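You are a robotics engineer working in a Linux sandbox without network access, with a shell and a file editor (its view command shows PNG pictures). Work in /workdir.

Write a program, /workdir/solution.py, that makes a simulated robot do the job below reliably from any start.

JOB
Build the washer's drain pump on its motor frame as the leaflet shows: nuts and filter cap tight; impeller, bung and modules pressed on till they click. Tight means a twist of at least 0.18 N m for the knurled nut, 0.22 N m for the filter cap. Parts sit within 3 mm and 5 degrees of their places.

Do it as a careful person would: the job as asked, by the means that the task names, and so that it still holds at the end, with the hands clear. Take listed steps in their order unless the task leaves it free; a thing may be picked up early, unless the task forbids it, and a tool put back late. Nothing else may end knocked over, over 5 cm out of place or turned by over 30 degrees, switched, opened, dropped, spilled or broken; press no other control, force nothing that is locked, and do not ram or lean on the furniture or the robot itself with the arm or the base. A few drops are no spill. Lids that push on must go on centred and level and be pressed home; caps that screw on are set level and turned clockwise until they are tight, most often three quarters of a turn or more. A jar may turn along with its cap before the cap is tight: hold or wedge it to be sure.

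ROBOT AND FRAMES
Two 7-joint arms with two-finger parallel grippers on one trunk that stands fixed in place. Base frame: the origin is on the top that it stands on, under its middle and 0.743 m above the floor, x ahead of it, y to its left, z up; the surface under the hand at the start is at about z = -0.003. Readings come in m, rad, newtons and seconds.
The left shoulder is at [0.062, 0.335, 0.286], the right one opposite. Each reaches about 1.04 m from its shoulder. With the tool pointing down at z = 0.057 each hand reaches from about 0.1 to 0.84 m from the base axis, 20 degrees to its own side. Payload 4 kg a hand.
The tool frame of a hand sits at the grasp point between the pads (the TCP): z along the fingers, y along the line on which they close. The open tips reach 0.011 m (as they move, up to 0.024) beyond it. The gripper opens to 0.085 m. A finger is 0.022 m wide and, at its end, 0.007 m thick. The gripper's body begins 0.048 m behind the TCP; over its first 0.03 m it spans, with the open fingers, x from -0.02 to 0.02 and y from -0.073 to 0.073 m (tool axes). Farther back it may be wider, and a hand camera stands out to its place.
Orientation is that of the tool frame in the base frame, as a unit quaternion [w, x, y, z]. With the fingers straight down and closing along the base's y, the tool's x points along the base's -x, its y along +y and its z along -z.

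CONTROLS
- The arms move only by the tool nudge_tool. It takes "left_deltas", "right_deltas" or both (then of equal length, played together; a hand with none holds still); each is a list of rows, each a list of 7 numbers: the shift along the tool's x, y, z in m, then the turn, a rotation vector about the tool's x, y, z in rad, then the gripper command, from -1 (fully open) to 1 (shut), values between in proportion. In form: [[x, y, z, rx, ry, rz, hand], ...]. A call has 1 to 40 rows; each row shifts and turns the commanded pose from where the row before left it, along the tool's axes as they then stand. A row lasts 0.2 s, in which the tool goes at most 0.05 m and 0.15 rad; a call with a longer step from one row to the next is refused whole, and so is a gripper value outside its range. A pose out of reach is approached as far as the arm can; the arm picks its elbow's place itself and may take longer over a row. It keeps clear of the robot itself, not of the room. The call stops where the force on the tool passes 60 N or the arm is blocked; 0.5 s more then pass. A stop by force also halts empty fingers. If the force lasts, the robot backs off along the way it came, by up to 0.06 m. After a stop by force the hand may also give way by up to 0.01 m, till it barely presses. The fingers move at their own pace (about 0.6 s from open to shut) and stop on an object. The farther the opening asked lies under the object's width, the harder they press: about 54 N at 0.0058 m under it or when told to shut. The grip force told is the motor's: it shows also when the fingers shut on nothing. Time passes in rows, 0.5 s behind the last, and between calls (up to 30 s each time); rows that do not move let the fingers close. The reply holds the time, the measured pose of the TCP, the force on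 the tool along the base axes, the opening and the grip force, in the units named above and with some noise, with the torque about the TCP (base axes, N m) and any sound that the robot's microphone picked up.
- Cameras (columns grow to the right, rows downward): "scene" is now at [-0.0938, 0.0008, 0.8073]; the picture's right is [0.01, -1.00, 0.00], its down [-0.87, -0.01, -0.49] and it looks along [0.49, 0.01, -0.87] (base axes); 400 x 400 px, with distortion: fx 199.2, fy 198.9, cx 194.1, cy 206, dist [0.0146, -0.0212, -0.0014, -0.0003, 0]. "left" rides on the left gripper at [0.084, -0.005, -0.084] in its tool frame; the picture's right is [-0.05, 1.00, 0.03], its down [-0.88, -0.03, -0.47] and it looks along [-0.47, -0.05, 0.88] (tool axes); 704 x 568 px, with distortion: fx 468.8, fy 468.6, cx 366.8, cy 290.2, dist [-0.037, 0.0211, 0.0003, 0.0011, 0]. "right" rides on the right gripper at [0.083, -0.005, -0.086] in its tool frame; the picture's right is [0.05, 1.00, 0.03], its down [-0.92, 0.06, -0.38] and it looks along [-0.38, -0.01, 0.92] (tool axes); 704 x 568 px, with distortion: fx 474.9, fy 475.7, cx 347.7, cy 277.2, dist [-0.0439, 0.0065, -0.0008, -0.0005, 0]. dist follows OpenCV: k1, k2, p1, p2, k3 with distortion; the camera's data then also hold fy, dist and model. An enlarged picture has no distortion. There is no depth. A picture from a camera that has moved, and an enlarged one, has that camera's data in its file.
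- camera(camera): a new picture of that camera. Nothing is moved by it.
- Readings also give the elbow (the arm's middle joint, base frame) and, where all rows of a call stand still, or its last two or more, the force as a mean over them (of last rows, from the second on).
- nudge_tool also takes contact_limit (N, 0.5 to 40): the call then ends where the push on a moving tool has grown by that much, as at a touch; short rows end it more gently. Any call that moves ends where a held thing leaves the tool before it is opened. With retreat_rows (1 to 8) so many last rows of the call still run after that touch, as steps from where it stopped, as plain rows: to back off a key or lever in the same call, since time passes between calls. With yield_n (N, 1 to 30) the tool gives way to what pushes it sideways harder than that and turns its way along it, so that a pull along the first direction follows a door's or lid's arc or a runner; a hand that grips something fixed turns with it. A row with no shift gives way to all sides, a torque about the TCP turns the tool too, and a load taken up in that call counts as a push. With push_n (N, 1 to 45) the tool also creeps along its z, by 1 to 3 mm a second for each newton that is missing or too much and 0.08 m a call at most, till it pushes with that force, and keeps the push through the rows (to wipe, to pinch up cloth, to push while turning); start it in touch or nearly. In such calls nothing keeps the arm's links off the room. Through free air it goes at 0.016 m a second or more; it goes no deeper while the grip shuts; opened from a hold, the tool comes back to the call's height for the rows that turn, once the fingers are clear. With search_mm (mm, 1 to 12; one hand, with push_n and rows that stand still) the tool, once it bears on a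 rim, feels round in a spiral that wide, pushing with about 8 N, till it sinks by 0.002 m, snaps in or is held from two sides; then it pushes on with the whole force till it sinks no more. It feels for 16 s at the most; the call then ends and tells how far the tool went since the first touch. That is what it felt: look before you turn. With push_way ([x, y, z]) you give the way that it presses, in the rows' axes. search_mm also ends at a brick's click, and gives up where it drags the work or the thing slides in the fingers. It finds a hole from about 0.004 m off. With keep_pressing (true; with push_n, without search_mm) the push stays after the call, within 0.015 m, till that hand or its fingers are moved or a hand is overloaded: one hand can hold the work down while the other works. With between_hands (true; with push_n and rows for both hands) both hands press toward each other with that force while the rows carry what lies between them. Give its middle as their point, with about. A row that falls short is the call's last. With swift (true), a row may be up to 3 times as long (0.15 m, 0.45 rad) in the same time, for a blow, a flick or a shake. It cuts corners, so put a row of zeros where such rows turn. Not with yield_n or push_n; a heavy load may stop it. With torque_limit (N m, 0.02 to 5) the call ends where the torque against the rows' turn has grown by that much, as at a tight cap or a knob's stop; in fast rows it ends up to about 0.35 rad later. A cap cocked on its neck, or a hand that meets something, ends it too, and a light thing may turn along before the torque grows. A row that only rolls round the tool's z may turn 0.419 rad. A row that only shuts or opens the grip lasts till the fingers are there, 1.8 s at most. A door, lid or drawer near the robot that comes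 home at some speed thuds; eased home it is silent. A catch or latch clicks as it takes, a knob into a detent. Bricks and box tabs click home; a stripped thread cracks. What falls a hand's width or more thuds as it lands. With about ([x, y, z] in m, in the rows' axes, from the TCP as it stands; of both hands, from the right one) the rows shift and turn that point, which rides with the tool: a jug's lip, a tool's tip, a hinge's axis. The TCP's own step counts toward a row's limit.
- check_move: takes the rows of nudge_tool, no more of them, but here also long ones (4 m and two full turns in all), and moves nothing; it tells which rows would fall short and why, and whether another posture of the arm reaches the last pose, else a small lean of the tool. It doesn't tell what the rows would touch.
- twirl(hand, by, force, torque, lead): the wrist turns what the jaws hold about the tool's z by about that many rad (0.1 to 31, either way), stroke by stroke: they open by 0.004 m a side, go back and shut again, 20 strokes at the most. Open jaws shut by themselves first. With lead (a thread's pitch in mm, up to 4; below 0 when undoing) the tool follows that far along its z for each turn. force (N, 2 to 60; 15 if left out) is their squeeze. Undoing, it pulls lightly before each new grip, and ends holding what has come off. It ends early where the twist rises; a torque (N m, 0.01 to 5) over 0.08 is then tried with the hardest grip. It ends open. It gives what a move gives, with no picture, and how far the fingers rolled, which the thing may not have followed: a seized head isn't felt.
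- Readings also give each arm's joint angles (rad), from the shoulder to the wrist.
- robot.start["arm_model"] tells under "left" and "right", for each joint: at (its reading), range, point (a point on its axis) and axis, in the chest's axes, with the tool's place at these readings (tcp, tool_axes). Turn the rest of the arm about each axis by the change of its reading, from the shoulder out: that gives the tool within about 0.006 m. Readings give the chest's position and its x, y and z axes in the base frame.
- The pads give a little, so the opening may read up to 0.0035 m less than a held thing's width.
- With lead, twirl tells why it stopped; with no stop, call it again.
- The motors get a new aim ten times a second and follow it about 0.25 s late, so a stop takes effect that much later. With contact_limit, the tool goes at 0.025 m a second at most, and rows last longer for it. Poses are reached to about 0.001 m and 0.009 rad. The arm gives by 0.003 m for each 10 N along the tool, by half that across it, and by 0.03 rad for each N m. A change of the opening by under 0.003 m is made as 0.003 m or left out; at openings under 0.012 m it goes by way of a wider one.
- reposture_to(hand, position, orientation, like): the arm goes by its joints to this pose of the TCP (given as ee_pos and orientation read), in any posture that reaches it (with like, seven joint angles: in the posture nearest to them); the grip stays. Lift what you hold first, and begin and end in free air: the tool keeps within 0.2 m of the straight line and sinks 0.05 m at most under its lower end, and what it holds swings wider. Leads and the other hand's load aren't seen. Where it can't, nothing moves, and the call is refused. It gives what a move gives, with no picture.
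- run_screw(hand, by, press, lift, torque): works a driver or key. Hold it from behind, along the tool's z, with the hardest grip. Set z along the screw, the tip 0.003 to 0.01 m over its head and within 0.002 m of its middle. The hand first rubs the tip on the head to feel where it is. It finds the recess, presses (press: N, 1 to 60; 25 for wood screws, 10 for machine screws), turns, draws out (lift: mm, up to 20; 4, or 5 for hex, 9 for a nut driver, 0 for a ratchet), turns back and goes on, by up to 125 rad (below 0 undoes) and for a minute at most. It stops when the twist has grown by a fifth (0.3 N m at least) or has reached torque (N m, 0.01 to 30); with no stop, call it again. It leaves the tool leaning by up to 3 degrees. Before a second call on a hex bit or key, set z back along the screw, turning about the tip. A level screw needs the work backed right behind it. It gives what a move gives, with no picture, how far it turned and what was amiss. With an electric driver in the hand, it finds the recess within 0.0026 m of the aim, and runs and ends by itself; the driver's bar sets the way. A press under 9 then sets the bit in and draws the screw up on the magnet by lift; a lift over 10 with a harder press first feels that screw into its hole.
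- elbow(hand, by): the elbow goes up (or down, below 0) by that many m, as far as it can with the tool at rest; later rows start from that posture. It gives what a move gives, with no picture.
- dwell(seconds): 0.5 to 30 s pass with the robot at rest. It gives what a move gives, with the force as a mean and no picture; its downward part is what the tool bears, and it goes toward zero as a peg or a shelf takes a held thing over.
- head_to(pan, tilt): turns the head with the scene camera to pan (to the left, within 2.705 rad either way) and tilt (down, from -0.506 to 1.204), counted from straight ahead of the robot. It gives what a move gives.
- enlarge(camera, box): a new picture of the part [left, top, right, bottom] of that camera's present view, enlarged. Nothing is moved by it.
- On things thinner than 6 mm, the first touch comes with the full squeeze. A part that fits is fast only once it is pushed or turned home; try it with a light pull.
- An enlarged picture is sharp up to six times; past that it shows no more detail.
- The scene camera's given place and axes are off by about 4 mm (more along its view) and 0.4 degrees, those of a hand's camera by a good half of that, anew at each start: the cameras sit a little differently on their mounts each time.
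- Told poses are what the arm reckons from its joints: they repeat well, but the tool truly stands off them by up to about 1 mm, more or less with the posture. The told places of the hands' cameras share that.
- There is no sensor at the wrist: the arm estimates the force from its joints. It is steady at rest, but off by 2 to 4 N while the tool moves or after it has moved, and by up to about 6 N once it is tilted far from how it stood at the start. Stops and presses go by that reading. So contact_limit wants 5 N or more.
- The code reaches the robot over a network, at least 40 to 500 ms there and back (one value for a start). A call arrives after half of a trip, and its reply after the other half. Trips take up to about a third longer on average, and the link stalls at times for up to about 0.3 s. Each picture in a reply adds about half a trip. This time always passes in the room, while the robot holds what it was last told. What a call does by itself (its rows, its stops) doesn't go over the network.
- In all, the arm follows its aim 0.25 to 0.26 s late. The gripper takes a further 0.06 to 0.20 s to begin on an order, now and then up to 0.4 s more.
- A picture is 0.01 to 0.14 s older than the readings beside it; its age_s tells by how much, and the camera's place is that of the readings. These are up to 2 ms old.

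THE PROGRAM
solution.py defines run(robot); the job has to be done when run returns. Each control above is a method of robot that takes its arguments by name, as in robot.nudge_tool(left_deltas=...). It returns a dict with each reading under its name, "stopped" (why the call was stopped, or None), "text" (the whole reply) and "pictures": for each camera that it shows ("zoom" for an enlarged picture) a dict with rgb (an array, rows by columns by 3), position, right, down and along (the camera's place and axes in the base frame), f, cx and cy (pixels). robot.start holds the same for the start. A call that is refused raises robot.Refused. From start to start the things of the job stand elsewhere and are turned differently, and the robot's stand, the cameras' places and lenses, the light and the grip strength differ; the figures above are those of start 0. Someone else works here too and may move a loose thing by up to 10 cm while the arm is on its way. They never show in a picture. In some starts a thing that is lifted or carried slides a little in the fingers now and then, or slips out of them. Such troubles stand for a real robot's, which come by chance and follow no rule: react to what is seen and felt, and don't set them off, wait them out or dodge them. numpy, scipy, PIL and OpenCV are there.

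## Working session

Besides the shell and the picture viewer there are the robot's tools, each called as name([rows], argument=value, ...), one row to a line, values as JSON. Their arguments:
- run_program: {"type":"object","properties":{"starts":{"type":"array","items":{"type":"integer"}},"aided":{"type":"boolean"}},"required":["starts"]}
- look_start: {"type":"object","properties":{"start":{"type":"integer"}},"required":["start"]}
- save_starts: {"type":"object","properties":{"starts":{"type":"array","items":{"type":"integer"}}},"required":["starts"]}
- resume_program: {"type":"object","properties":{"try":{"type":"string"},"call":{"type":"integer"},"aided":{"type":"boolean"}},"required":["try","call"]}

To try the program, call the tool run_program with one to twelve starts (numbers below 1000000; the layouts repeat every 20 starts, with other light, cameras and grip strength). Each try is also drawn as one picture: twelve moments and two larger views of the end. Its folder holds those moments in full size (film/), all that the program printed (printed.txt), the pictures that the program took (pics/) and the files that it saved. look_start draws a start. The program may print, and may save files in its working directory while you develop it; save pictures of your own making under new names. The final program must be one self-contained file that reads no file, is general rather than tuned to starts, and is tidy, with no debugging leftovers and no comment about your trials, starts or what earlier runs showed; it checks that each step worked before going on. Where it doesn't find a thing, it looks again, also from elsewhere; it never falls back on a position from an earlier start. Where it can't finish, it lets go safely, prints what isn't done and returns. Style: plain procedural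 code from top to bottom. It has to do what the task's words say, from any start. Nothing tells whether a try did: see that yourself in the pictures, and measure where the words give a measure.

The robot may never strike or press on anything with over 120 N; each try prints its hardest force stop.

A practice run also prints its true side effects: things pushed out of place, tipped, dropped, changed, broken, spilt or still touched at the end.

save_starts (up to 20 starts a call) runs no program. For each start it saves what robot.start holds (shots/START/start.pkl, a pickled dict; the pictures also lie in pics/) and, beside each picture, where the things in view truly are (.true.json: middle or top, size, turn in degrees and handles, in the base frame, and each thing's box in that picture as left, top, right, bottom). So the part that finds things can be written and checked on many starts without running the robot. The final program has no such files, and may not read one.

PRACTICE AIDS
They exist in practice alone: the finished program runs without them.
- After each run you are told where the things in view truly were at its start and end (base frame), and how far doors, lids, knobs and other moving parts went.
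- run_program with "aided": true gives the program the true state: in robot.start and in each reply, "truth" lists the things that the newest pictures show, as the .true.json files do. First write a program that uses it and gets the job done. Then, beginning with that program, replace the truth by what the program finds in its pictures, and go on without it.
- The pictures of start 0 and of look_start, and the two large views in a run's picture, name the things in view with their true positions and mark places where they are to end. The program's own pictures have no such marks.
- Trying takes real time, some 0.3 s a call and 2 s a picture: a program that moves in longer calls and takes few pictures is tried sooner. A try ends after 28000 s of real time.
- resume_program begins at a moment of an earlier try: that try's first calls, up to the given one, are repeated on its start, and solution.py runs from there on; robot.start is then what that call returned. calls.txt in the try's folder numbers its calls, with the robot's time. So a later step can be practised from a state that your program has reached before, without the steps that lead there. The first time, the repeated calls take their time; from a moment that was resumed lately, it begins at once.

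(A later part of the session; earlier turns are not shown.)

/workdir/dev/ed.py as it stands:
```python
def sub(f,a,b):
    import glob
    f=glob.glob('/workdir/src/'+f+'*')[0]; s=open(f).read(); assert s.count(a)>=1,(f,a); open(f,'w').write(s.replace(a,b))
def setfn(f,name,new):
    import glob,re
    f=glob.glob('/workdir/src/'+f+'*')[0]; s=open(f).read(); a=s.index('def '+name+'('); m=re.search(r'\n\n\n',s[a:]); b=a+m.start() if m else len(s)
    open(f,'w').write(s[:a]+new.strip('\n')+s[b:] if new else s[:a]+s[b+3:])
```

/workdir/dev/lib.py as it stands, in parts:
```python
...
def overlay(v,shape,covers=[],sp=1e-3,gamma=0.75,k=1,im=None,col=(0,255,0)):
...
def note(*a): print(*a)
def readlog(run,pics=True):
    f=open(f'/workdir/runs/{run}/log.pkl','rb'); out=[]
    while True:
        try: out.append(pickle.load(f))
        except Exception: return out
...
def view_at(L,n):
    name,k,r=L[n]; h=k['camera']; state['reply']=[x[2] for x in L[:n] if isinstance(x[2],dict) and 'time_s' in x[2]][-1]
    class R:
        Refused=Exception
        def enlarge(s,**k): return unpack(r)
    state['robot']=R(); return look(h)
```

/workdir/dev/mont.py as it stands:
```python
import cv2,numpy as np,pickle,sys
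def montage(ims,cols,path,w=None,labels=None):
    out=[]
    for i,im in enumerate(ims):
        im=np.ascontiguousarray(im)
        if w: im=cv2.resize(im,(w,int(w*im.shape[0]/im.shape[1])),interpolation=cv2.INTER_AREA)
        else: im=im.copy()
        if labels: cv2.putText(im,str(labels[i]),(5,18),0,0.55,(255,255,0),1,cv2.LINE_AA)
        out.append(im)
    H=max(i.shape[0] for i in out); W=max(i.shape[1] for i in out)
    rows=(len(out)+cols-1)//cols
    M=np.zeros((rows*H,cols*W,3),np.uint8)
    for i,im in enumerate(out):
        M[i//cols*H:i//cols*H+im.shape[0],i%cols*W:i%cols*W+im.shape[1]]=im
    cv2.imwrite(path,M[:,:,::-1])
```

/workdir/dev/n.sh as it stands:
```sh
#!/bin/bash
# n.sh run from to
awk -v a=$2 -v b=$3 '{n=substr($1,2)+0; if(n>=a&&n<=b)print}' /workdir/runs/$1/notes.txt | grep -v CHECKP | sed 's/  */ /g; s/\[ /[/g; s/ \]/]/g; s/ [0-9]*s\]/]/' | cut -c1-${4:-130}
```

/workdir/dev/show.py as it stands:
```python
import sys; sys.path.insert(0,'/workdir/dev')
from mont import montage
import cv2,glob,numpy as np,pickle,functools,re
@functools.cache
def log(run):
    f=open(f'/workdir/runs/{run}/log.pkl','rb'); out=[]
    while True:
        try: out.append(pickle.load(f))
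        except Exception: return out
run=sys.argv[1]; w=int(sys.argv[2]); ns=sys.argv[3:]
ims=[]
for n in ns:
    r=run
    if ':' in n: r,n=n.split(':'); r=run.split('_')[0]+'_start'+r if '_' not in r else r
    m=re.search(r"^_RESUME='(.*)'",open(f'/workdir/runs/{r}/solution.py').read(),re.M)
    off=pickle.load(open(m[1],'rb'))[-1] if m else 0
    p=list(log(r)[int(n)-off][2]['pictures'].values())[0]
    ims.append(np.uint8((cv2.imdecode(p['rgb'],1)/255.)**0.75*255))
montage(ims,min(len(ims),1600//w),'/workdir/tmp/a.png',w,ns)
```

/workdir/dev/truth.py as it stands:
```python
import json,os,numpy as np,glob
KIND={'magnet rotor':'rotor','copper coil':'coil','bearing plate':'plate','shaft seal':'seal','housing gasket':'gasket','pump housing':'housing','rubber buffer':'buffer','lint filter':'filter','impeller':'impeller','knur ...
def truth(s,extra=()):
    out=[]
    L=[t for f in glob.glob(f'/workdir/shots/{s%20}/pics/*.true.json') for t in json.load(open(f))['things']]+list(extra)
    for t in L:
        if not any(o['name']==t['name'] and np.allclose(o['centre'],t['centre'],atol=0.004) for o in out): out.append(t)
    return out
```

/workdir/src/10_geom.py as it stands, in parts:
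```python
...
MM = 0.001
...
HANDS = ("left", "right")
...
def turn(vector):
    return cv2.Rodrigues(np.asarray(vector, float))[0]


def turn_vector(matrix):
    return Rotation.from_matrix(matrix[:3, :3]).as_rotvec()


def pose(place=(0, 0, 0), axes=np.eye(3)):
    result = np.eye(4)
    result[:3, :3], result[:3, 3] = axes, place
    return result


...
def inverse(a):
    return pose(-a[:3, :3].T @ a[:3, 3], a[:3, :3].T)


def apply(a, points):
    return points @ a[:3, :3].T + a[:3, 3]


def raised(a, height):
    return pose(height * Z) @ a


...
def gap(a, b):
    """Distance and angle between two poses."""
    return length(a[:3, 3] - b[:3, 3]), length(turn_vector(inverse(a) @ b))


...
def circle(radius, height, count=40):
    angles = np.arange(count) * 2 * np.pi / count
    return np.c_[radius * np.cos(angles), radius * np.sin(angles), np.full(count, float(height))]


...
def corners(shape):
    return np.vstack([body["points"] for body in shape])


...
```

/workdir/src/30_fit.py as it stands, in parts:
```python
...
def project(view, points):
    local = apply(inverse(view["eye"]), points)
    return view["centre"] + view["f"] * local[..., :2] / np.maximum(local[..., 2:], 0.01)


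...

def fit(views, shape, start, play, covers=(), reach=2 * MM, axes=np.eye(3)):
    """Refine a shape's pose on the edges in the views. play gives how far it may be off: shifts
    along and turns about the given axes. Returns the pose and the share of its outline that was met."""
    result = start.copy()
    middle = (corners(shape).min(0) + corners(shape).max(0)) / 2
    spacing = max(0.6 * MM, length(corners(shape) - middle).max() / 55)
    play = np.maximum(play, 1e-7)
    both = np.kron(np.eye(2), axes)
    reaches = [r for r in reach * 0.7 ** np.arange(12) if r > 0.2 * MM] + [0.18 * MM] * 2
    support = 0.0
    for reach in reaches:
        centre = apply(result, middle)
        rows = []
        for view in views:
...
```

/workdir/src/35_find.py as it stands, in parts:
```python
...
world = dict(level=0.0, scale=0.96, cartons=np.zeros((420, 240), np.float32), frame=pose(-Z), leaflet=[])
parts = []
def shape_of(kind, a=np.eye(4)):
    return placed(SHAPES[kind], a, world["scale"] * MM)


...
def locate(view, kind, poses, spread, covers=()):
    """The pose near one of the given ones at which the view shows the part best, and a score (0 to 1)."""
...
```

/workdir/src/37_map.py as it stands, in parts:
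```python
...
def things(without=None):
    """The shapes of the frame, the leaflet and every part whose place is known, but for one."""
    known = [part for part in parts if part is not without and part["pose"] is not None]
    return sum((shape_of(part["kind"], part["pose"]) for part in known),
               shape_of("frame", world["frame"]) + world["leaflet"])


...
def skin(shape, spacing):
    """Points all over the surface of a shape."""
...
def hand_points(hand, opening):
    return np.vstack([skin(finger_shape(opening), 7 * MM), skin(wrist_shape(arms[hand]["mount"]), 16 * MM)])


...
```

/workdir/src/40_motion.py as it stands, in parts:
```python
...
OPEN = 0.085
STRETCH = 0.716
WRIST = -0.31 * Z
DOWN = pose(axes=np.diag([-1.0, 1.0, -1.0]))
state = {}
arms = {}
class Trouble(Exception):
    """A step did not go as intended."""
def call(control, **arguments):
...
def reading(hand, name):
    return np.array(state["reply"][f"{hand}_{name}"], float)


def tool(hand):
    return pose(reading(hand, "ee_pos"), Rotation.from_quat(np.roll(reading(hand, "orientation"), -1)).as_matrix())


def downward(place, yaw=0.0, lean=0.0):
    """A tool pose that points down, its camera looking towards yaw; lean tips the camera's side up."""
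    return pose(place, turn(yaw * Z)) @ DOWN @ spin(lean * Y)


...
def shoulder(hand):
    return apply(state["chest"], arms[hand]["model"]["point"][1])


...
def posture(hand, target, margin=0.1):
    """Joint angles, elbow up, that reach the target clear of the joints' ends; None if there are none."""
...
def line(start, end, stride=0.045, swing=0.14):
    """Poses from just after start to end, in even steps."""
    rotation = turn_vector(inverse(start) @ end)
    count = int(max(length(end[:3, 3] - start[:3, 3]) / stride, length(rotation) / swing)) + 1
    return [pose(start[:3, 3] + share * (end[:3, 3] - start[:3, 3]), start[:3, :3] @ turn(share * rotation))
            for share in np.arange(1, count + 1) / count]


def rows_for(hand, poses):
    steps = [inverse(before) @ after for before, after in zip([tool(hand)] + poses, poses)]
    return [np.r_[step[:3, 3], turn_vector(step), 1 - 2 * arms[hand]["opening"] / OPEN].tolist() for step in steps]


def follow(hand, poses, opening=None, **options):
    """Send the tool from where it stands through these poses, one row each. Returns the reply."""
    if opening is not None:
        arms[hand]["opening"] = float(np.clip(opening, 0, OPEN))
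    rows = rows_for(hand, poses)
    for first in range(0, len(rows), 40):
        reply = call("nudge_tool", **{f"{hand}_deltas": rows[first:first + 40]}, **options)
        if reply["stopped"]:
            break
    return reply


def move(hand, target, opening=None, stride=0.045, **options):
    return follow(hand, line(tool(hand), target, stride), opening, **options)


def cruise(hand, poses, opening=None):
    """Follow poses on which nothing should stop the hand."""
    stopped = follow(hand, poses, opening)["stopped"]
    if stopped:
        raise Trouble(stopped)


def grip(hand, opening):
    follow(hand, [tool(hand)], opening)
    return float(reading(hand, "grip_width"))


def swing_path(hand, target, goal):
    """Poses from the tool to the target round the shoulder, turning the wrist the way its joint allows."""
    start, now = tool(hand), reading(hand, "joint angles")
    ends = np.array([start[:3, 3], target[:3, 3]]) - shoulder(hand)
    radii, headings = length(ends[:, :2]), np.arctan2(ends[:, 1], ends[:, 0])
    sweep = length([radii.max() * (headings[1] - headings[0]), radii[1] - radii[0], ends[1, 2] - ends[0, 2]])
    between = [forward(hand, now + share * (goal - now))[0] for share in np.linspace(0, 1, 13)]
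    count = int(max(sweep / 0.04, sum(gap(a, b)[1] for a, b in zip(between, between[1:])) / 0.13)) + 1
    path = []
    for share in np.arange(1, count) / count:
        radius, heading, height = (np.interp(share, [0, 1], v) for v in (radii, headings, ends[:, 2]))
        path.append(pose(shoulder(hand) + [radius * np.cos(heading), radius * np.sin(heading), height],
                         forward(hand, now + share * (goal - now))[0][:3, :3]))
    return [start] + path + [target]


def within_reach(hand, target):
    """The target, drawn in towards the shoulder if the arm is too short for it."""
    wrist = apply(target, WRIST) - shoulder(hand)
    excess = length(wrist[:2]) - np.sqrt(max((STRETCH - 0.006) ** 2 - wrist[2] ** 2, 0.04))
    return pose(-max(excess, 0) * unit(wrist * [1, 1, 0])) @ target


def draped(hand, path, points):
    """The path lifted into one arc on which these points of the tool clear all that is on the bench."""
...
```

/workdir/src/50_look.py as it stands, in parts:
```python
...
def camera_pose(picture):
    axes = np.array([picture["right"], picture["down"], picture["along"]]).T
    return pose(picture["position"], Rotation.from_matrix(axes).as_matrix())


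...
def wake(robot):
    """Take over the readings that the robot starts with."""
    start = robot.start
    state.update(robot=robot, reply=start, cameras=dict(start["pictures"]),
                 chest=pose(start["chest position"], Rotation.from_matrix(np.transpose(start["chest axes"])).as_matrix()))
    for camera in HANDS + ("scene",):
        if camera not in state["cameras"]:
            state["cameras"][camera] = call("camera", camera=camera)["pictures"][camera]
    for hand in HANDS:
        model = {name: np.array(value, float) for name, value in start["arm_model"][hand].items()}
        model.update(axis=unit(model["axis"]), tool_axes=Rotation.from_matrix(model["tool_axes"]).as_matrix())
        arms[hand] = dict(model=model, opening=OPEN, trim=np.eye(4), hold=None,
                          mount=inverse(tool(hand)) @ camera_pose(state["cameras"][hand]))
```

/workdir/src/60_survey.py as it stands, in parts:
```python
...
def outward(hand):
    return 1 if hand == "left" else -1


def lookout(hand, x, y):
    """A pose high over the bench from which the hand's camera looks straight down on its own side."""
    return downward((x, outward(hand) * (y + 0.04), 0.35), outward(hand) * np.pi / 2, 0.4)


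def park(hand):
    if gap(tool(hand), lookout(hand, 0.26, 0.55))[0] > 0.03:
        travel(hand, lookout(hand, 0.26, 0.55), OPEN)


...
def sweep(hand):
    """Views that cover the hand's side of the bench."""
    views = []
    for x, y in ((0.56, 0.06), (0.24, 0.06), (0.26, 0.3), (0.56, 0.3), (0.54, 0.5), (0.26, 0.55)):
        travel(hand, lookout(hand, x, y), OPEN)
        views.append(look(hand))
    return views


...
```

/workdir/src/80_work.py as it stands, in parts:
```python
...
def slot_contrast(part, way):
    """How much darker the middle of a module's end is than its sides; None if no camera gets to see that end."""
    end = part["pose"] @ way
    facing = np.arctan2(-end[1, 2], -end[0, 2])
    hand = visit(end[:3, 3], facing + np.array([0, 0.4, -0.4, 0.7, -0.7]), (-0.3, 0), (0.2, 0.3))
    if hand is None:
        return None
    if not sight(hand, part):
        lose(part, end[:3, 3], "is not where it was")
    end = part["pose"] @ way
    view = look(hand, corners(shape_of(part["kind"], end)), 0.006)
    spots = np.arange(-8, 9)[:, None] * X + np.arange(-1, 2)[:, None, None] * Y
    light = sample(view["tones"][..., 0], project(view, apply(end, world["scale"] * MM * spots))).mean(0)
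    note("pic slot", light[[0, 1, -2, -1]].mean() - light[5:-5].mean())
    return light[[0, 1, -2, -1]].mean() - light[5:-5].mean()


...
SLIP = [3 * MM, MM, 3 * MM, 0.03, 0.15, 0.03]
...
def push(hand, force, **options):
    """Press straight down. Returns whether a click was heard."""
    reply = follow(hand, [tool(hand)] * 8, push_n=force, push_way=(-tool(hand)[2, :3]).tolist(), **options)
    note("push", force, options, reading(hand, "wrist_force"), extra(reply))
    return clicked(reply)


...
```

View /workdir/tmp/a.png

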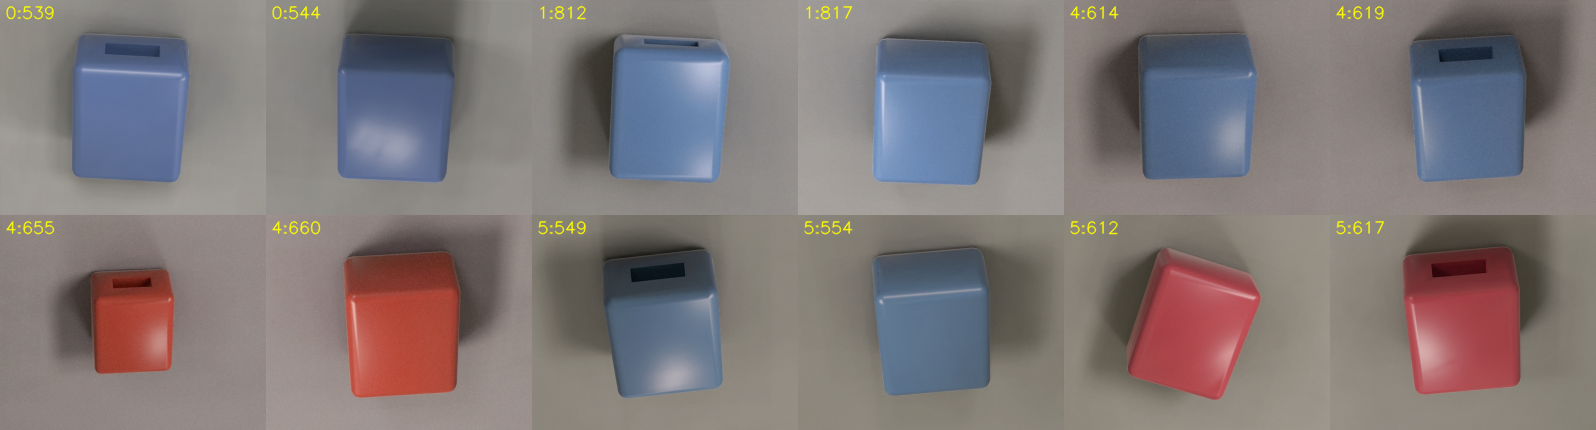

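```bash
cd /workdir && cat >> dev/lib.py <<'EOF'
def load_ck(run,k):
    w,a,p,st,n=pickle.load(open(f'/workdir/runs/{run}/ck{k:02d}.pkl','rb')); world.update(w); arms.update(a); parts[:]=p; state.update(st); return n
def part_of(kind): return [p for p in parts if p['kind']==kind][0]
EOF
cat > dev/t10.py <<'EOF'
exec(open('/workdir/dev/lib.py').read())
ims=[]; out=[]
for s,kind,ns in ((0,'capacitor',(539,544)),(1,'capacitor',(812,817)),(4,'capacitor',(614,619)),(4,'cut-out',(655,660)),(5,'capacitor',(549,554)),(5,'cut-out',(612,617))):
    run=f'017_start{s}'; L=readlog(run); load_ck(run,14); p=part_of(kind)
    for n in ns:
        v=view_at(L,n); wh,sc=locate(v,kind,[p['pose']],0.008); out.append((v,wh,world['scale']))
        im=overlay(v,shape_of(kind,wh))
        for z in (0,26):
            for q in project(v,apply(wh,world['scale']*MM*(np.arange(-8,9)[:,None]*X+z*Z))): cv2.circle(im,tuple(np.int32(q)),2,(255,255,0),-1)
        ims.append(im)
pickle.dump(out,open('tmp/slots.pkl','wb'))
montage(ims[:2]+ims[8:10],4,'/workdir/tmp/a.png',400)
EOF
python dev/t10.py && echo ok
```

```text
ok
```

View /workdir/tmp/a.png

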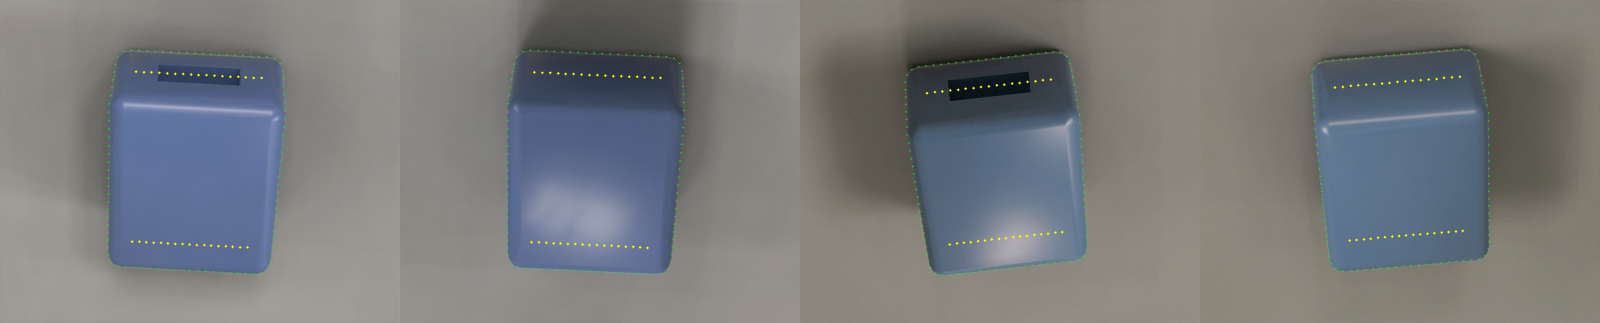

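```bash
cd /workdir && dev/n.sh 017_start3 100 175 330 | grep -v found | head -24; grep -h -E 'check_move' runs/017_start[01245]/notes.txt | cut -c1-300 | head -5; python - <<'EOF'
exec(open('/workdir/dev/lib.py').read())
L=readlog('017_start3'); load_ck('017_start3',0); np.set_printoptions(precision=2)
print(arms['left']['model']['range'].T, shoulder('left'))
for n in range(110,135):
    r=L[n][2]
    if isinstance(r,dict) and 'time_s' in r: state['reply']=r; print(n,L[n][0],tool('left')[:3,3],reading('left','joint angles'),r['stopped'])
EOF
```

```text
[110] left [434.97 172.57 -4.55] 0.9305226050093737
[110] == plan rotor left 0.00 lean -0 
[114] sight rotor left 0.86 [0.46 0.55 0.17] [0.01 -0.13 1.43]
[118] gripped 20.9 of 21.4, 43 N, 0.92 [0.1 -0.07 -0.7]
[120] hold 0.96/0.92 [-0.01 0.07 -0.08] [-0.08 -0.12 -0.16] w 20.9
[122] check_move left hand would fall short: row 7, 10 (row 7: joint 3, 4 at its end (1 is at the shoulder); short by 0.017 m and 0.122 rad; another posture of the arm reaches the last pose)
[122] reposture left (np.float64(0.3320184983253665), np.float64(1.8967815801615562))
[125] hold 0.96/0.92 [0.03 0.07 -0.09] [-0.07 -0.09 0.16] w 20.9
[126] check_move left hand would fall short: row 14, 15, 16, 17, 18, 19 (row 14: joint 1 at its end (1 is at the shoulder); short by 0.01 m and 0.017 rad; another posture of the arm reaches the last pose)
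[126] reposture left (np.float64(0.5792579464798078), np.float64(1.5780349007770074))
[129] hold 0.96/0.92 [-0. 0.06 -0.01] [-0.06 -0.01 0.09] w 20.9
[130] check_move left hand would fall short: row 14, 15, 16, 17, 18, 19 (row 14: joint 1 at its end (1 is at the shoulder); short by 0.008 m and 0.017 rad; another posture of the arm reaches the last pose)
[130] reposture left (np.float64(0.5796692077556168), np.float64(1.578042949893636))
[133] hold 0.96/0.92 [-0.03 0.05 0.07] [-0.05 0.06 -0.2] w 20.9
[134] check_move left hand would fall short: row 14, 15, 16, 17, 18, 19 (row 14: joint 1 at its end (1 is at the shoulder); short by 0.01 m and 0.035 rad; another posture of the arm reaches the last pose)
[134] reposture left (np.float64(0.5796259513507582), np.float64(1.5780344490739997))
[137] hold 0.97/0.92 [0.01 0.06 -0.03] [-0.06 -0.04 0.09] w 20.9
[138] check_move left hand would fall short: row 14, 15, 16, 17, 18, 19 (row 14: joint 1 at its end (1 is at the shoulder); short by 0.01 m and 0.035 rad; another posture of the arm reaches the last pose)
[138] reposture left (np.float64(0.5796259513507582), np.float64(1.5780344490739997))
[52 66s] check_move right hand would fall short: row 22, 23, 24, 25, 26 (row 22: joint 1 at its end (1 is at the shoulder); short by 0.02 m and 0.017 rad; another posture of the arm reaches the last pose)
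[[-3.05 -2.2  -3.05  0.03 -3.05 -2.04 -3.05]
 [ 3.05  2.2   3.05  2.53  3.05  2.04  3.05]] [0.06 0.33 0.29]
112 nudge_tool [0.34 0.49 0.22] [ 1.64 -0.26  2.03  2.02  0.27  1.02 -0.25] None
113 nudge_tool [0.34 0.49 0.09] [ 1.99 -0.52  2.37  2.23  0.65  0.62 -0.6 ] None
115 nudge_tool [0.34 0.49 0.09] [ 2.   -0.54  2.39  2.22  0.65  0.62 -0.63] None
116 nudge_tool [0.34 0.49 0.03] [ 2.15 -0.65  2.59  2.27  0.86  0.43 -0.81] None
117 nudge_tool [0.34 0.49 0.03] [ 2.15 -0.65  2.59  2.27  0.85  0.43 -0.8 ] None
119 nudge_tool [0.34 0.49 0.06] [ 2.06 -0.59  2.46  2.25  0.75  0.53 -0.72] None
121 nudge_tool [0.34 0.49 0.12] [ 1.92 -0.47  2.29  2.2   0.56  0.69 -0.55] None
123 nudge_tool [0.34 0.49 0.29] [ 1.49 -0.1   1.97  1.86  0.1   1.24 -0.09] None
127 nudge_tool [0.34 0.49 0.3 ] [ 1.49 -0.1   1.97  1.86  0.1   1.24 -0.09] None
131 nudge_tool [0.34 0.49 0.3 ] [ 1.49 -0.1   1.97  1.86  0.1   1.24 -0.09] None
```

```bash
cd /workdir && grep -h REFUSED runs/017_start3/notes.txt | head -1 | cut -c1-400; python - <<'EOF'
exec(open('/workdir/dev/lib.py').read())
im=np.full((6*160,1500,3),255,np.uint8)
for s in range(6):
    L=readlog(f'017_start{s}')
    for i,h in enumerate(HANDS):
        J=np.array([[n]+list(r[f'{h}_joint angles']) for n,(a,k,r) in enumerate(L[:740]) if isinstance(r,dict) and 'time_s' in r])
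        cv2.line(im,(i*750,s*160+80),(i*750+740,s*160+80),(200,200,200)); cv2.line(im,(0,s*160),(1500,s*160),(0,0,0))
        for j,c in ((1,(255,0,0)),(2,(0,170,0)),(3,(0,0,255))): cv2.polylines(im,[np.int32(np.c_[J[:,0]+i*750,s*160+80-J[:,j]*25])],False,c)
cv2.imwrite('tmp/a.png',im[...,::-1])
EOF
```

```text
[124 224s] REFUSED reposture_to it found no way there; nothing moved
```

View /workdir/tmp/a.png

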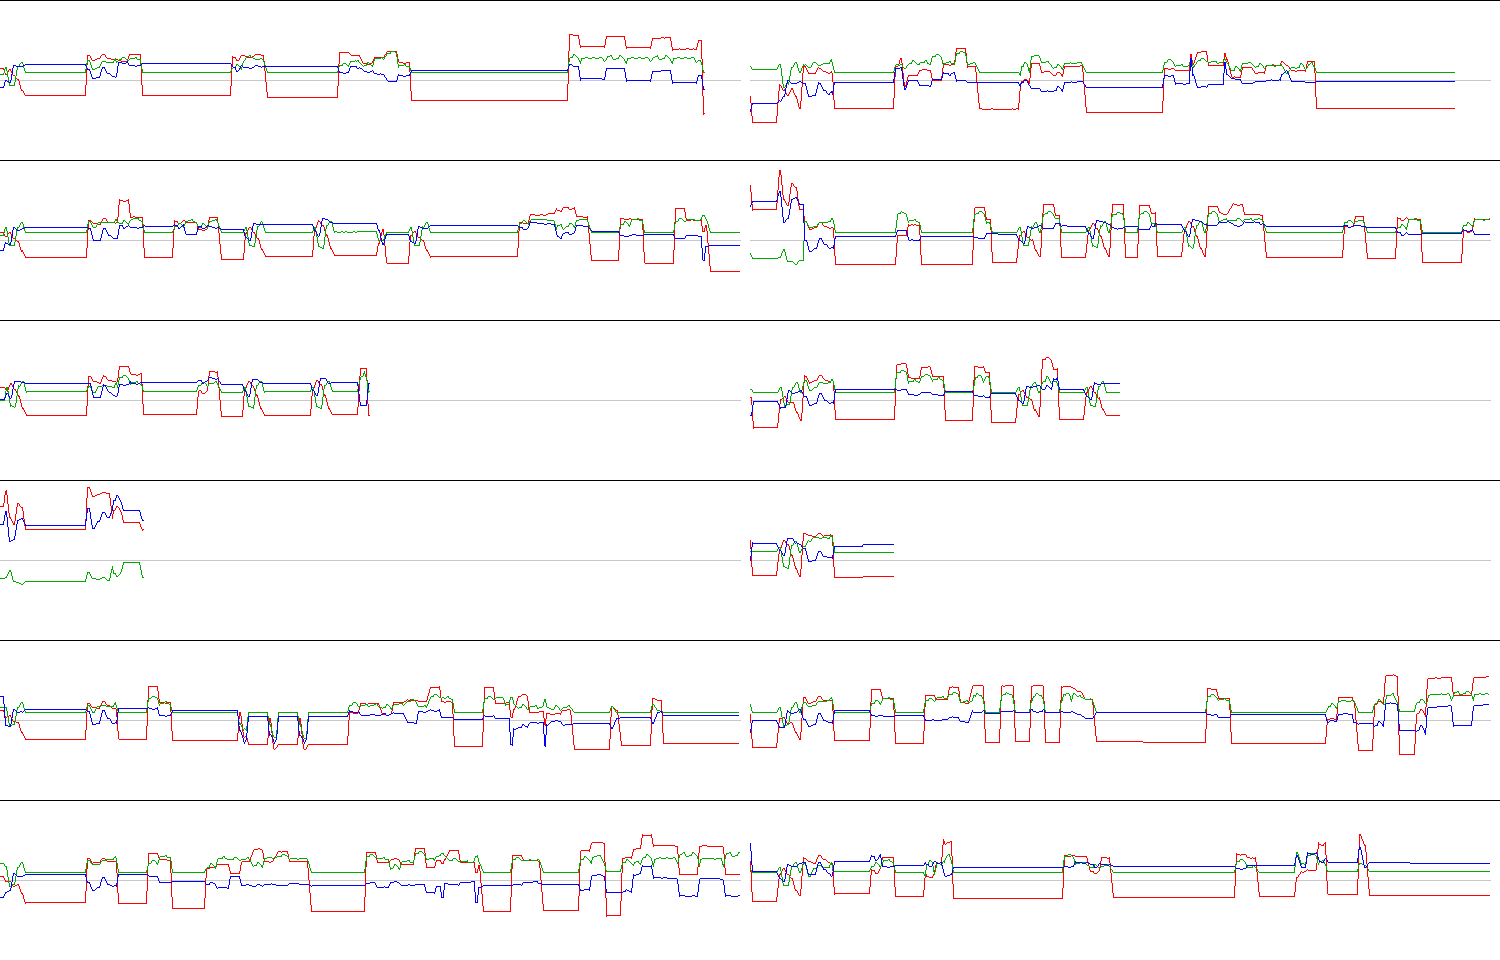

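```bash
cd /workdir && python - <<'EOF'
import pickle,glob,numpy as np
np.set_printoptions(precision=1,suppress=True)
for s in sorted(int(p.split('/')[1]) for p in glob.glob('shots/*/start.pkl')):
    r=pickle.load(open(f'shots/{s}/start.pkl','rb'))
    for h in ('left','right'):
        j=np.array(r[f'{h}_joint angles'])
        if abs(j[2])>1.3 or abs(j[4])>1.3 or j[1]<0: print(s,h,j,np.round(r[f'{h}_ee_pos'],2).tolist())
EOF
```

```text
1 right [ 2.2 -0.5  1.3  1.6  0.5  1.6  2.3] [0.39, -0.25, 0.37]
2 left [ 0.5 -0.   0.   1.7  0.   1.5  2.7] [0.32, 0.19, 0.38]
3 left [ 2.1 -0.7  1.4  1.5  0.7  1.7  2.5] [0.47, 0.37, 0.34]
5 right [ 0.8  0.4  1.4  1.8 -0.4  1.4 -2.4] [0.42, -0.43, 0.29]
6 left [-0.7  0.5 -1.6  1.6  0.5  1.6  2.3] [0.4, 0.23, 0.36]
8 right [-1.   0.7 -1.7  1.7  0.7  1.5  2.4] [0.42, -0.34, 0.28]
10 right [-0.7  0.6 -1.3  1.6  0.6  1.4  2.5] [0.47, -0.28, 0.29]
11 left [ 2.  -0.7  1.3  1.7  0.6  1.7  2.5] [0.41, 0.36, 0.34]
12 right [ 2.1 -0.5  1.3  1.6  0.5  1.7  2.3] [0.38, -0.26, 0.39]
13 left [-0.9  0.7 -1.6  1.6  0.7  1.6  2.4] [0.44, 0.33, 0.32]
15 right [ 0.8  0.4  1.4  1.7 -0.4  1.4 -2.4] [0.44, -0.4, 0.29]
16 left [ 1.7 -0.3  1.2  1.7  0.3  1.5  2.6] [0.36, 0.29, 0.36]
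18 left [-0.9  0.6 -1.6  1.6  0.6  1.6  2.5] [0.43, 0.33, 0.34]
21 right [ 2.2 -0.5  1.4  1.6  0.5  1.6  2.3] [0.39, -0.24, 0.37]
22 left [-0.6  0.4 -1.3  1.5  0.4  1.6  2.4] [0.41, 0.21, 0.38]
23 left [ 1.7 -0.4  1.1  1.7  0.3  1.6  2.6] [0.35, 0.3, 0.38]
29 left [ 2.2 -0.8  1.3  1.6  0.7  1.8  2.3] [0.43, 0.33, 0.35]
31 left [ 2.2 -0.7  1.3  1.5  0.7  1.8  2.3] [0.44, 0.32, 0.37]
32 right [-0.7  0.6 -1.3  1.6  0.6  1.4  2.5] [0.46, -0.29, 0.29]
34 right [-0.7  0.6 -1.3  1.6  0.5  1.4  2.5] [0.47, -0.28, 0.3]
```

```bash
cd /workdir && dev/n.sh 017_start5 176 206 110;  python dev/show.py 017_start5 320 181 183 188 196 1:660 1:661 1:669 0:376 0:489 0:487 && echo ok;  python - <<'EOF'
exec(open('/workdir/dev/lib.py').read())
L=readlog('017_start5')
for n in range(180,197):
    r=L[n][2]
    if 'time_s' in r: print(n,[(r[h+'_grip_width'],r[h+'_grip_force']) for h in HANDS],r.get('heard'),end='; ')
EOF
```

```text
[177] sight coil right 0.97 [1.41 0.96 0.18] [-0.1 0.13 0.13]
[181] gripped 26.0 of 27.0, 37 N, 0.98 [-0.38 0.11 0.19]
[183] hold 0.92/0.98 [-1.22 0.11 1.75] [-0.07 -1.24 0.05] w 26.0
[188] hold 0.83/0.98 [7.76 -0.15 -0.09] [-0.1 22.18 0.26] w 26.0
[189] frame 0.81 [-0.24 0.25 -0.55]
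[189] !!!! TROUBLE the coil has turned in the fingers
[190] hold 0.83/0.98 [0.16 0.09 -0.43] [-0.01 -0.83 0.04] w 26.0
[196] hold 0.83/0.98 [-5.02 -0.32 4.22] [-0.19 5.17 -0.36] w 26.0
[200] == plan coil left 0.00 lean 0 
ok
180 [(0.0851, 0.0), (0.026, 37.3)] None; 182 [(0.0851, 0.1), (0.026, 37.3)] None; 184 [(0.0851, 0.0), (0.026, 37.7)] None; 186 [(0.0851, 0.0), (0.026, 38.2)] None; 187 [(0.0851, 0.1), (0.026, 37.7)] None; 191 [(0.0851, 0.0), (0.026, 37.4)] None; 193 [(0.0851, 0.0), (0.026, 37.8)] None; 194 [(0.0851, 0.0), (0.026, 37.6)] None; 195 [(0.0851, 0.0), (0.026, 37.5)] None; 
```

View /workdir/tmp/a.png

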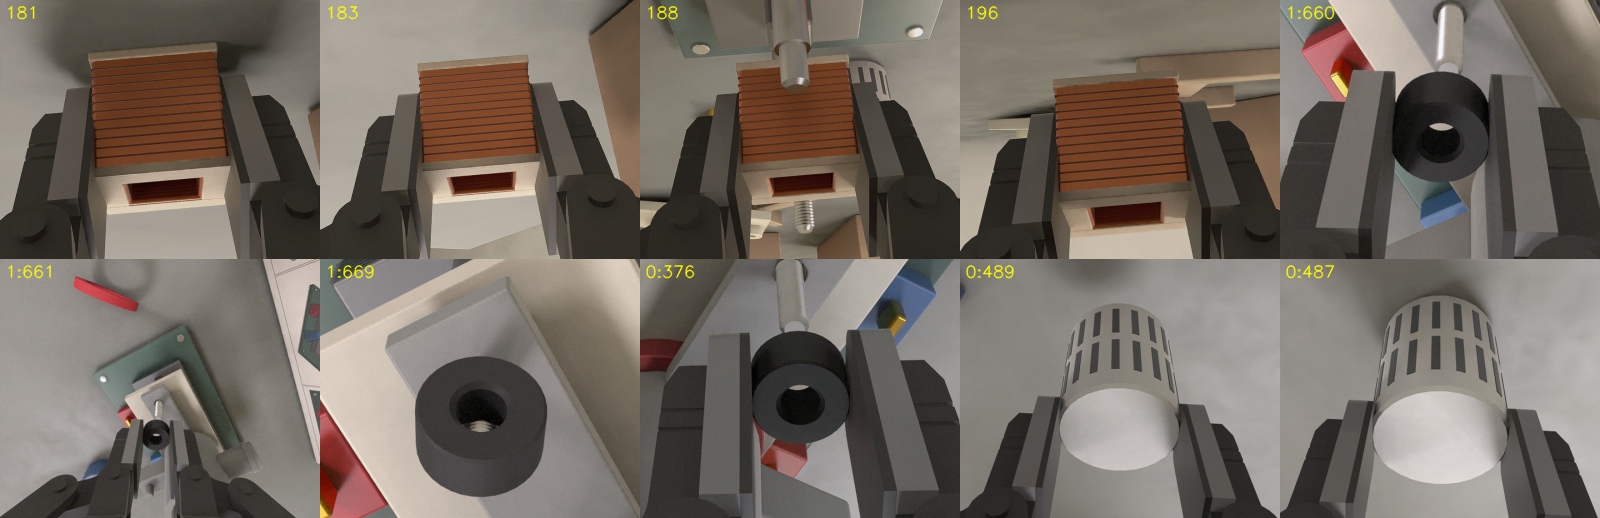

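```bash
cd /workdir && cp -r src tmp/src_017 && cat > tmp/p.py <<'EOF'
exec(open('/workdir/dev/ed.py').read())
setfn('40','line','''
def between(start, end, share):
    return pose(start[:3, 3] + share * (end[:3, 3] - start[:3, 3]),
                start[:3, :3] @ turn(share * turn_vector(inverse(start) @ end)))


def line(start, end, stride=0.045, swing=0.14):
    """Poses from just after start to end, in even steps."""
    count = int(max(np.divide(gap(start, end), (stride, swing)))) + 1
    return [between(start, end, share) for share in np.arange(1, count + 1) / count]


def aim(hand):
    """The pose that the arm is commanded to. The readings scatter round it, and rows start from it."""
    return arms[hand]["aim"]


def reckon_aim(hand, anew, push=0.0):
    """Refine the aim with the latest reading, or take it anew from the reading and the downward push."""
    arm, now = arms[hand], raised(tool(hand), -push / STIFFNESS)
    anew = anew or np.greater(gap(now, arm["aim"]), (0.003, 0.03)).any()
    arm["readings"] = 1 if anew else min(arm["readings"] + 1, 6)
    arm["aim"] = now if anew else between(arm["aim"], now, 1 / arm["readings"])
''')
sub('40','zip([tool(hand)] + poses, poses)','zip([aim(hand)] + poses, poses)')
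sub('40','STRETCH = 0.716\n','STRETCH = 0.716\nSTIFFNESS = 2700\n')
setfn('40','follow','''
def follow(hand, poses, opening=None, **options):
    """Send the tool through these poses, one row each. Returns the reply."""
    if opening is not None:
        arms[hand]["opening"] = float(np.clip(opening, 0, OPEN))
    rows = rows_for(hand, poses)
    for first in range(0, len(rows), 40):
        reply = call("nudge_tool", **{f"{hand}_deltas": rows[first:first + 40]}, **options)
        if reply["stopped"]:
            break
    moved, arms[hand]["aim"] = poses[-1] is not aim(hand), poses[-1]
    if "push_n" in options:
        reckon_aim(hand, True, reading(hand, "wrist_force")[2])
    elif reply["stopped"] or moved and not options:
        reckon_aim(hand, bool(reply["stopped"]))
    return reply
''')
sub('40','follow(hand, line(tool(hand), target, stride), opening, **options)','follow(hand, line(aim(hand), target, stride) + [target], opening, **options)')
sub('40','follow(hand, [tool(hand)], opening)','follow(hand, [aim(hand)], opening)')
sub('40','start, now = tool(hand), reading','start, now = aim(hand), reading')
setfn('40','travel','''
def reposture(hand, target, joints):
    """Let the arm go by its joints to the target, in the posture nearest to these joint angles."""
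    call("reposture_to", hand=hand, position=target[:3, 3].tolist(), like=joints.tolist(),
         orientation=np.roll(Rotation.from_matrix(target[:3, :3]).as_quat(), 1).tolist())
    reckon_aim(hand, True)


def travel(hand, target, opening=None):
    """Take the hand and its load up, across and down to the target."""
    goal = posture(hand, target, 0)
    if goal is None:
        raise Trouble(f"the {hand} arm does not reach")
    widths = [float(reading(hand, "grip_width"))] + ([] if opening is None else [opening])
    points, hold = [hand_points(hand, width) for width in widths], arms[hand]["hold"]
    if hold:
        points.append(apply(hold["pose"], skin(shape_of(hold["part"]["kind"]), 0.008)) + 0.005 * Z)
    arc = draped(hand, swing_path(hand, target, goal), np.vstack(points))
    if gap(aim(hand), arc[0])[0] > 0.008:
        cruise(hand, line(aim(hand), arc[0]))
    path = [step for before, after in zip([aim(hand)] + arc[1:], arc[1:]) for step in line(before, after, 0.049, 0.148)]
    samples = path[::-1][::1 + len(path) // 40][::-1]
    if "every row is in reach" in call("check_move", **{f"{hand}_deltas": rows_for(hand, samples)})["text"]:
        cruise(hand, path, opening)
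    else:
        note("check_move", state["last"]["text"][:300])
    if np.greater(gap(tool(hand), arc[-1]), (0.012, 0.06)).any():
        top = max(max(step[2, 3] for step in arc), world["level"] + 0.3)
        high = [within_reach(hand, raised(step, top - step[2, 3])) for step in swing_path(hand, target, goal)]
        move(hand, high[0], opening)
        try:
            reposture(hand, high[-1], goal)
        except Trouble:
            for step in high[4::4] + high[-1:]:
                cruise(hand, line(aim(hand), step))
    if gap(aim(hand), target)[0] > 0.002:
        cruise(hand, line(aim(hand), target, 0.03))
    if np.greater(gap(tool(hand), target), (0.006, 0.05)).any():
        raise Trouble(f"the {hand} hand did not get to its place")
''')
sub('40','stopped = follow(hand, poses, opening)["stopped"]','stopped = follow(hand, poses + poses[-1:], opening)["stopped"]')
sub('50','''                          mount=inverse(tool(hand)) @ camera_pose(state["cameras"][hand]))
''','''                          mount=inverse(tool(hand)) @ camera_pose(state["cameras"][hand]))
        reckon_aim(hand, True)
''')
setfn('60','lookout','''
def perch(hand, x, y):
    """Bring the hand high over its own side, its camera looking straight down, and untwist the arm there."""
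    target = downward((x, outward(hand) * (y + 0.04), 0.35), outward(hand) * np.pi / 2, 0.4)
    if gap(tool(hand), target)[0] > 0.03:
        travel(hand, target, OPEN)
        if np.abs(reading(hand, "joint angles")[[2, 4]]).max() > 1.0:
            note("untwist", hand, reading(hand, "joint angles"))
            with suppress(Trouble):
                reposture(hand, target, posture(hand, target, 0))
            note("now", reading(hand, "joint angles"))
''')
setfn('60','park','''
def park(hand):
    perch(hand, 0.26, 0.55)
''')
sub('60','travel(hand, lookout(hand, x, y), OPEN)','perch(hand, x, y)')
sub('10','import cv2\n','from contextlib import suppress\n\nimport cv2\n')
sub('30','def fit(views, shape, start, play, covers=(), reach=2 * MM, axes=np.eye(3)):','def fit(views, shape, start, play, covers=(), reach=2 * MM, axes=np.eye(3), pivot=None):')
sub('30','middle = (corners(shape).min(0) + corners(shape).max(0)) / 2\n','middle = (corners(shape).min(0) + corners(shape).max(0)) / 2 if pivot is None else pivot\n')
sub('80','np.arctan2(-end[1, 2], -end[0, 2])','np.arctan2(end[1, 2], end[0, 2])')
EOF
python tmp/p.py
cat > dev/t11.py <<'EOF'
# support at the unchanged hold, over all logged holds
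exec(open('/workdir/dev/lib.py').read())
import collections
S=collections.defaultdict(list)
for s in (0,1,4,5):
    run=f'017_start{s}'; L=readlog(run); hold=None
    for l in open(f'runs/{run}/notes.txt'):
        n=int(l.split()[0][1:]); t=l.split()
        if 'CHECKPOINT' in l: k=int(t[3]); load_ck(run,k); p=parts[k]; kind=p['kind']; first=True; hold=None
        elif t[2]=='gripped':
            hold=None
            if not first: continue
            first=False; v=view_at(L,n); wh,sc=locate(v,kind,[p['pose']],0.006,things(p))
            if sc<0.4: continue
            lk,su=fit([v],shape_of(kind),wh,SLIP,things(p),axes=v['tool'][:3,:3]); hold=inverse(v['tool'])@lk; p['pose']=None
        elif t[2]=='hold' and hold is not None:
            v=view_at(L,n); T=[0.05*MM]*3+[0.002]*3
            f=lambda d: fit([v],shape_of(kind),v['tool']@pose(d*MM*Z)@hold,T,things(),reach=0.4*MM)[1]/su
            S[kind].append((f(0),f(1),f(3)))
np.set_printoptions(precision=2)
for k,v in S.items(): v=np.array(v); print(k,np.sort(v[:,0])[:4],'1mm',np.percentile(v[:,1],[50,100]),'3mm',np.percentile(v[:,2],[50,100]))
EOF
python dev/t11.py
```

```text
rotor [0.97 0.98 0.99 1.02] 1mm [0.78 0.82] 3mm [0.68 0.78]
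coil [0.69 0.69 0.7  0.89] 1mm [0.54 0.76] 3mm [0.63 0.75]
plate [0.91 0.96 0.97 0.97] 1mm [0.81 0.92] 3mm [0.53 0.66]
gasket [0.15 0.2  0.2  0.22] 1mm [0.29 0.63] 3mm [0.49 0.67]
seal [0.95 0.96 0.97 0.98] 1mm [0.72 0.81] 3mm [0.37 0.47]
impeller [0.55 0.57 0.58 0.79] 1mm [0.51 0.66] 3mm [0.53 0.6 ]
housing [0.89 0.94 0.96 0.96] 1mm [0.79 0.86] 3mm [0.33 0.41]
buffer [1.   1.02 1.02 1.03] 1mm [0.37 0.73] 3mm [0.33 0.6 ]
nut [0.99 0.99 1.   1.  ] 1mm [0.43 0.64] 3mm [0.34 0.51]
filter [0.9  0.92 0.94 0.95] 1mm [0.67 0.75] 3mm [0.5  0.56]
cap [0.92 0.93 0.95 0.97] 1mm [0.81 0.95] 3mm [0.4  0.43]
capacitor [1.   1.   1.   1.01] 1mm [0.63 0.94] 3mm [0.45 0.69]
cut-out [1.   1.01 1.01 1.01] 1mm [0.53 0.79] 3mm [0.44 0.72]
```

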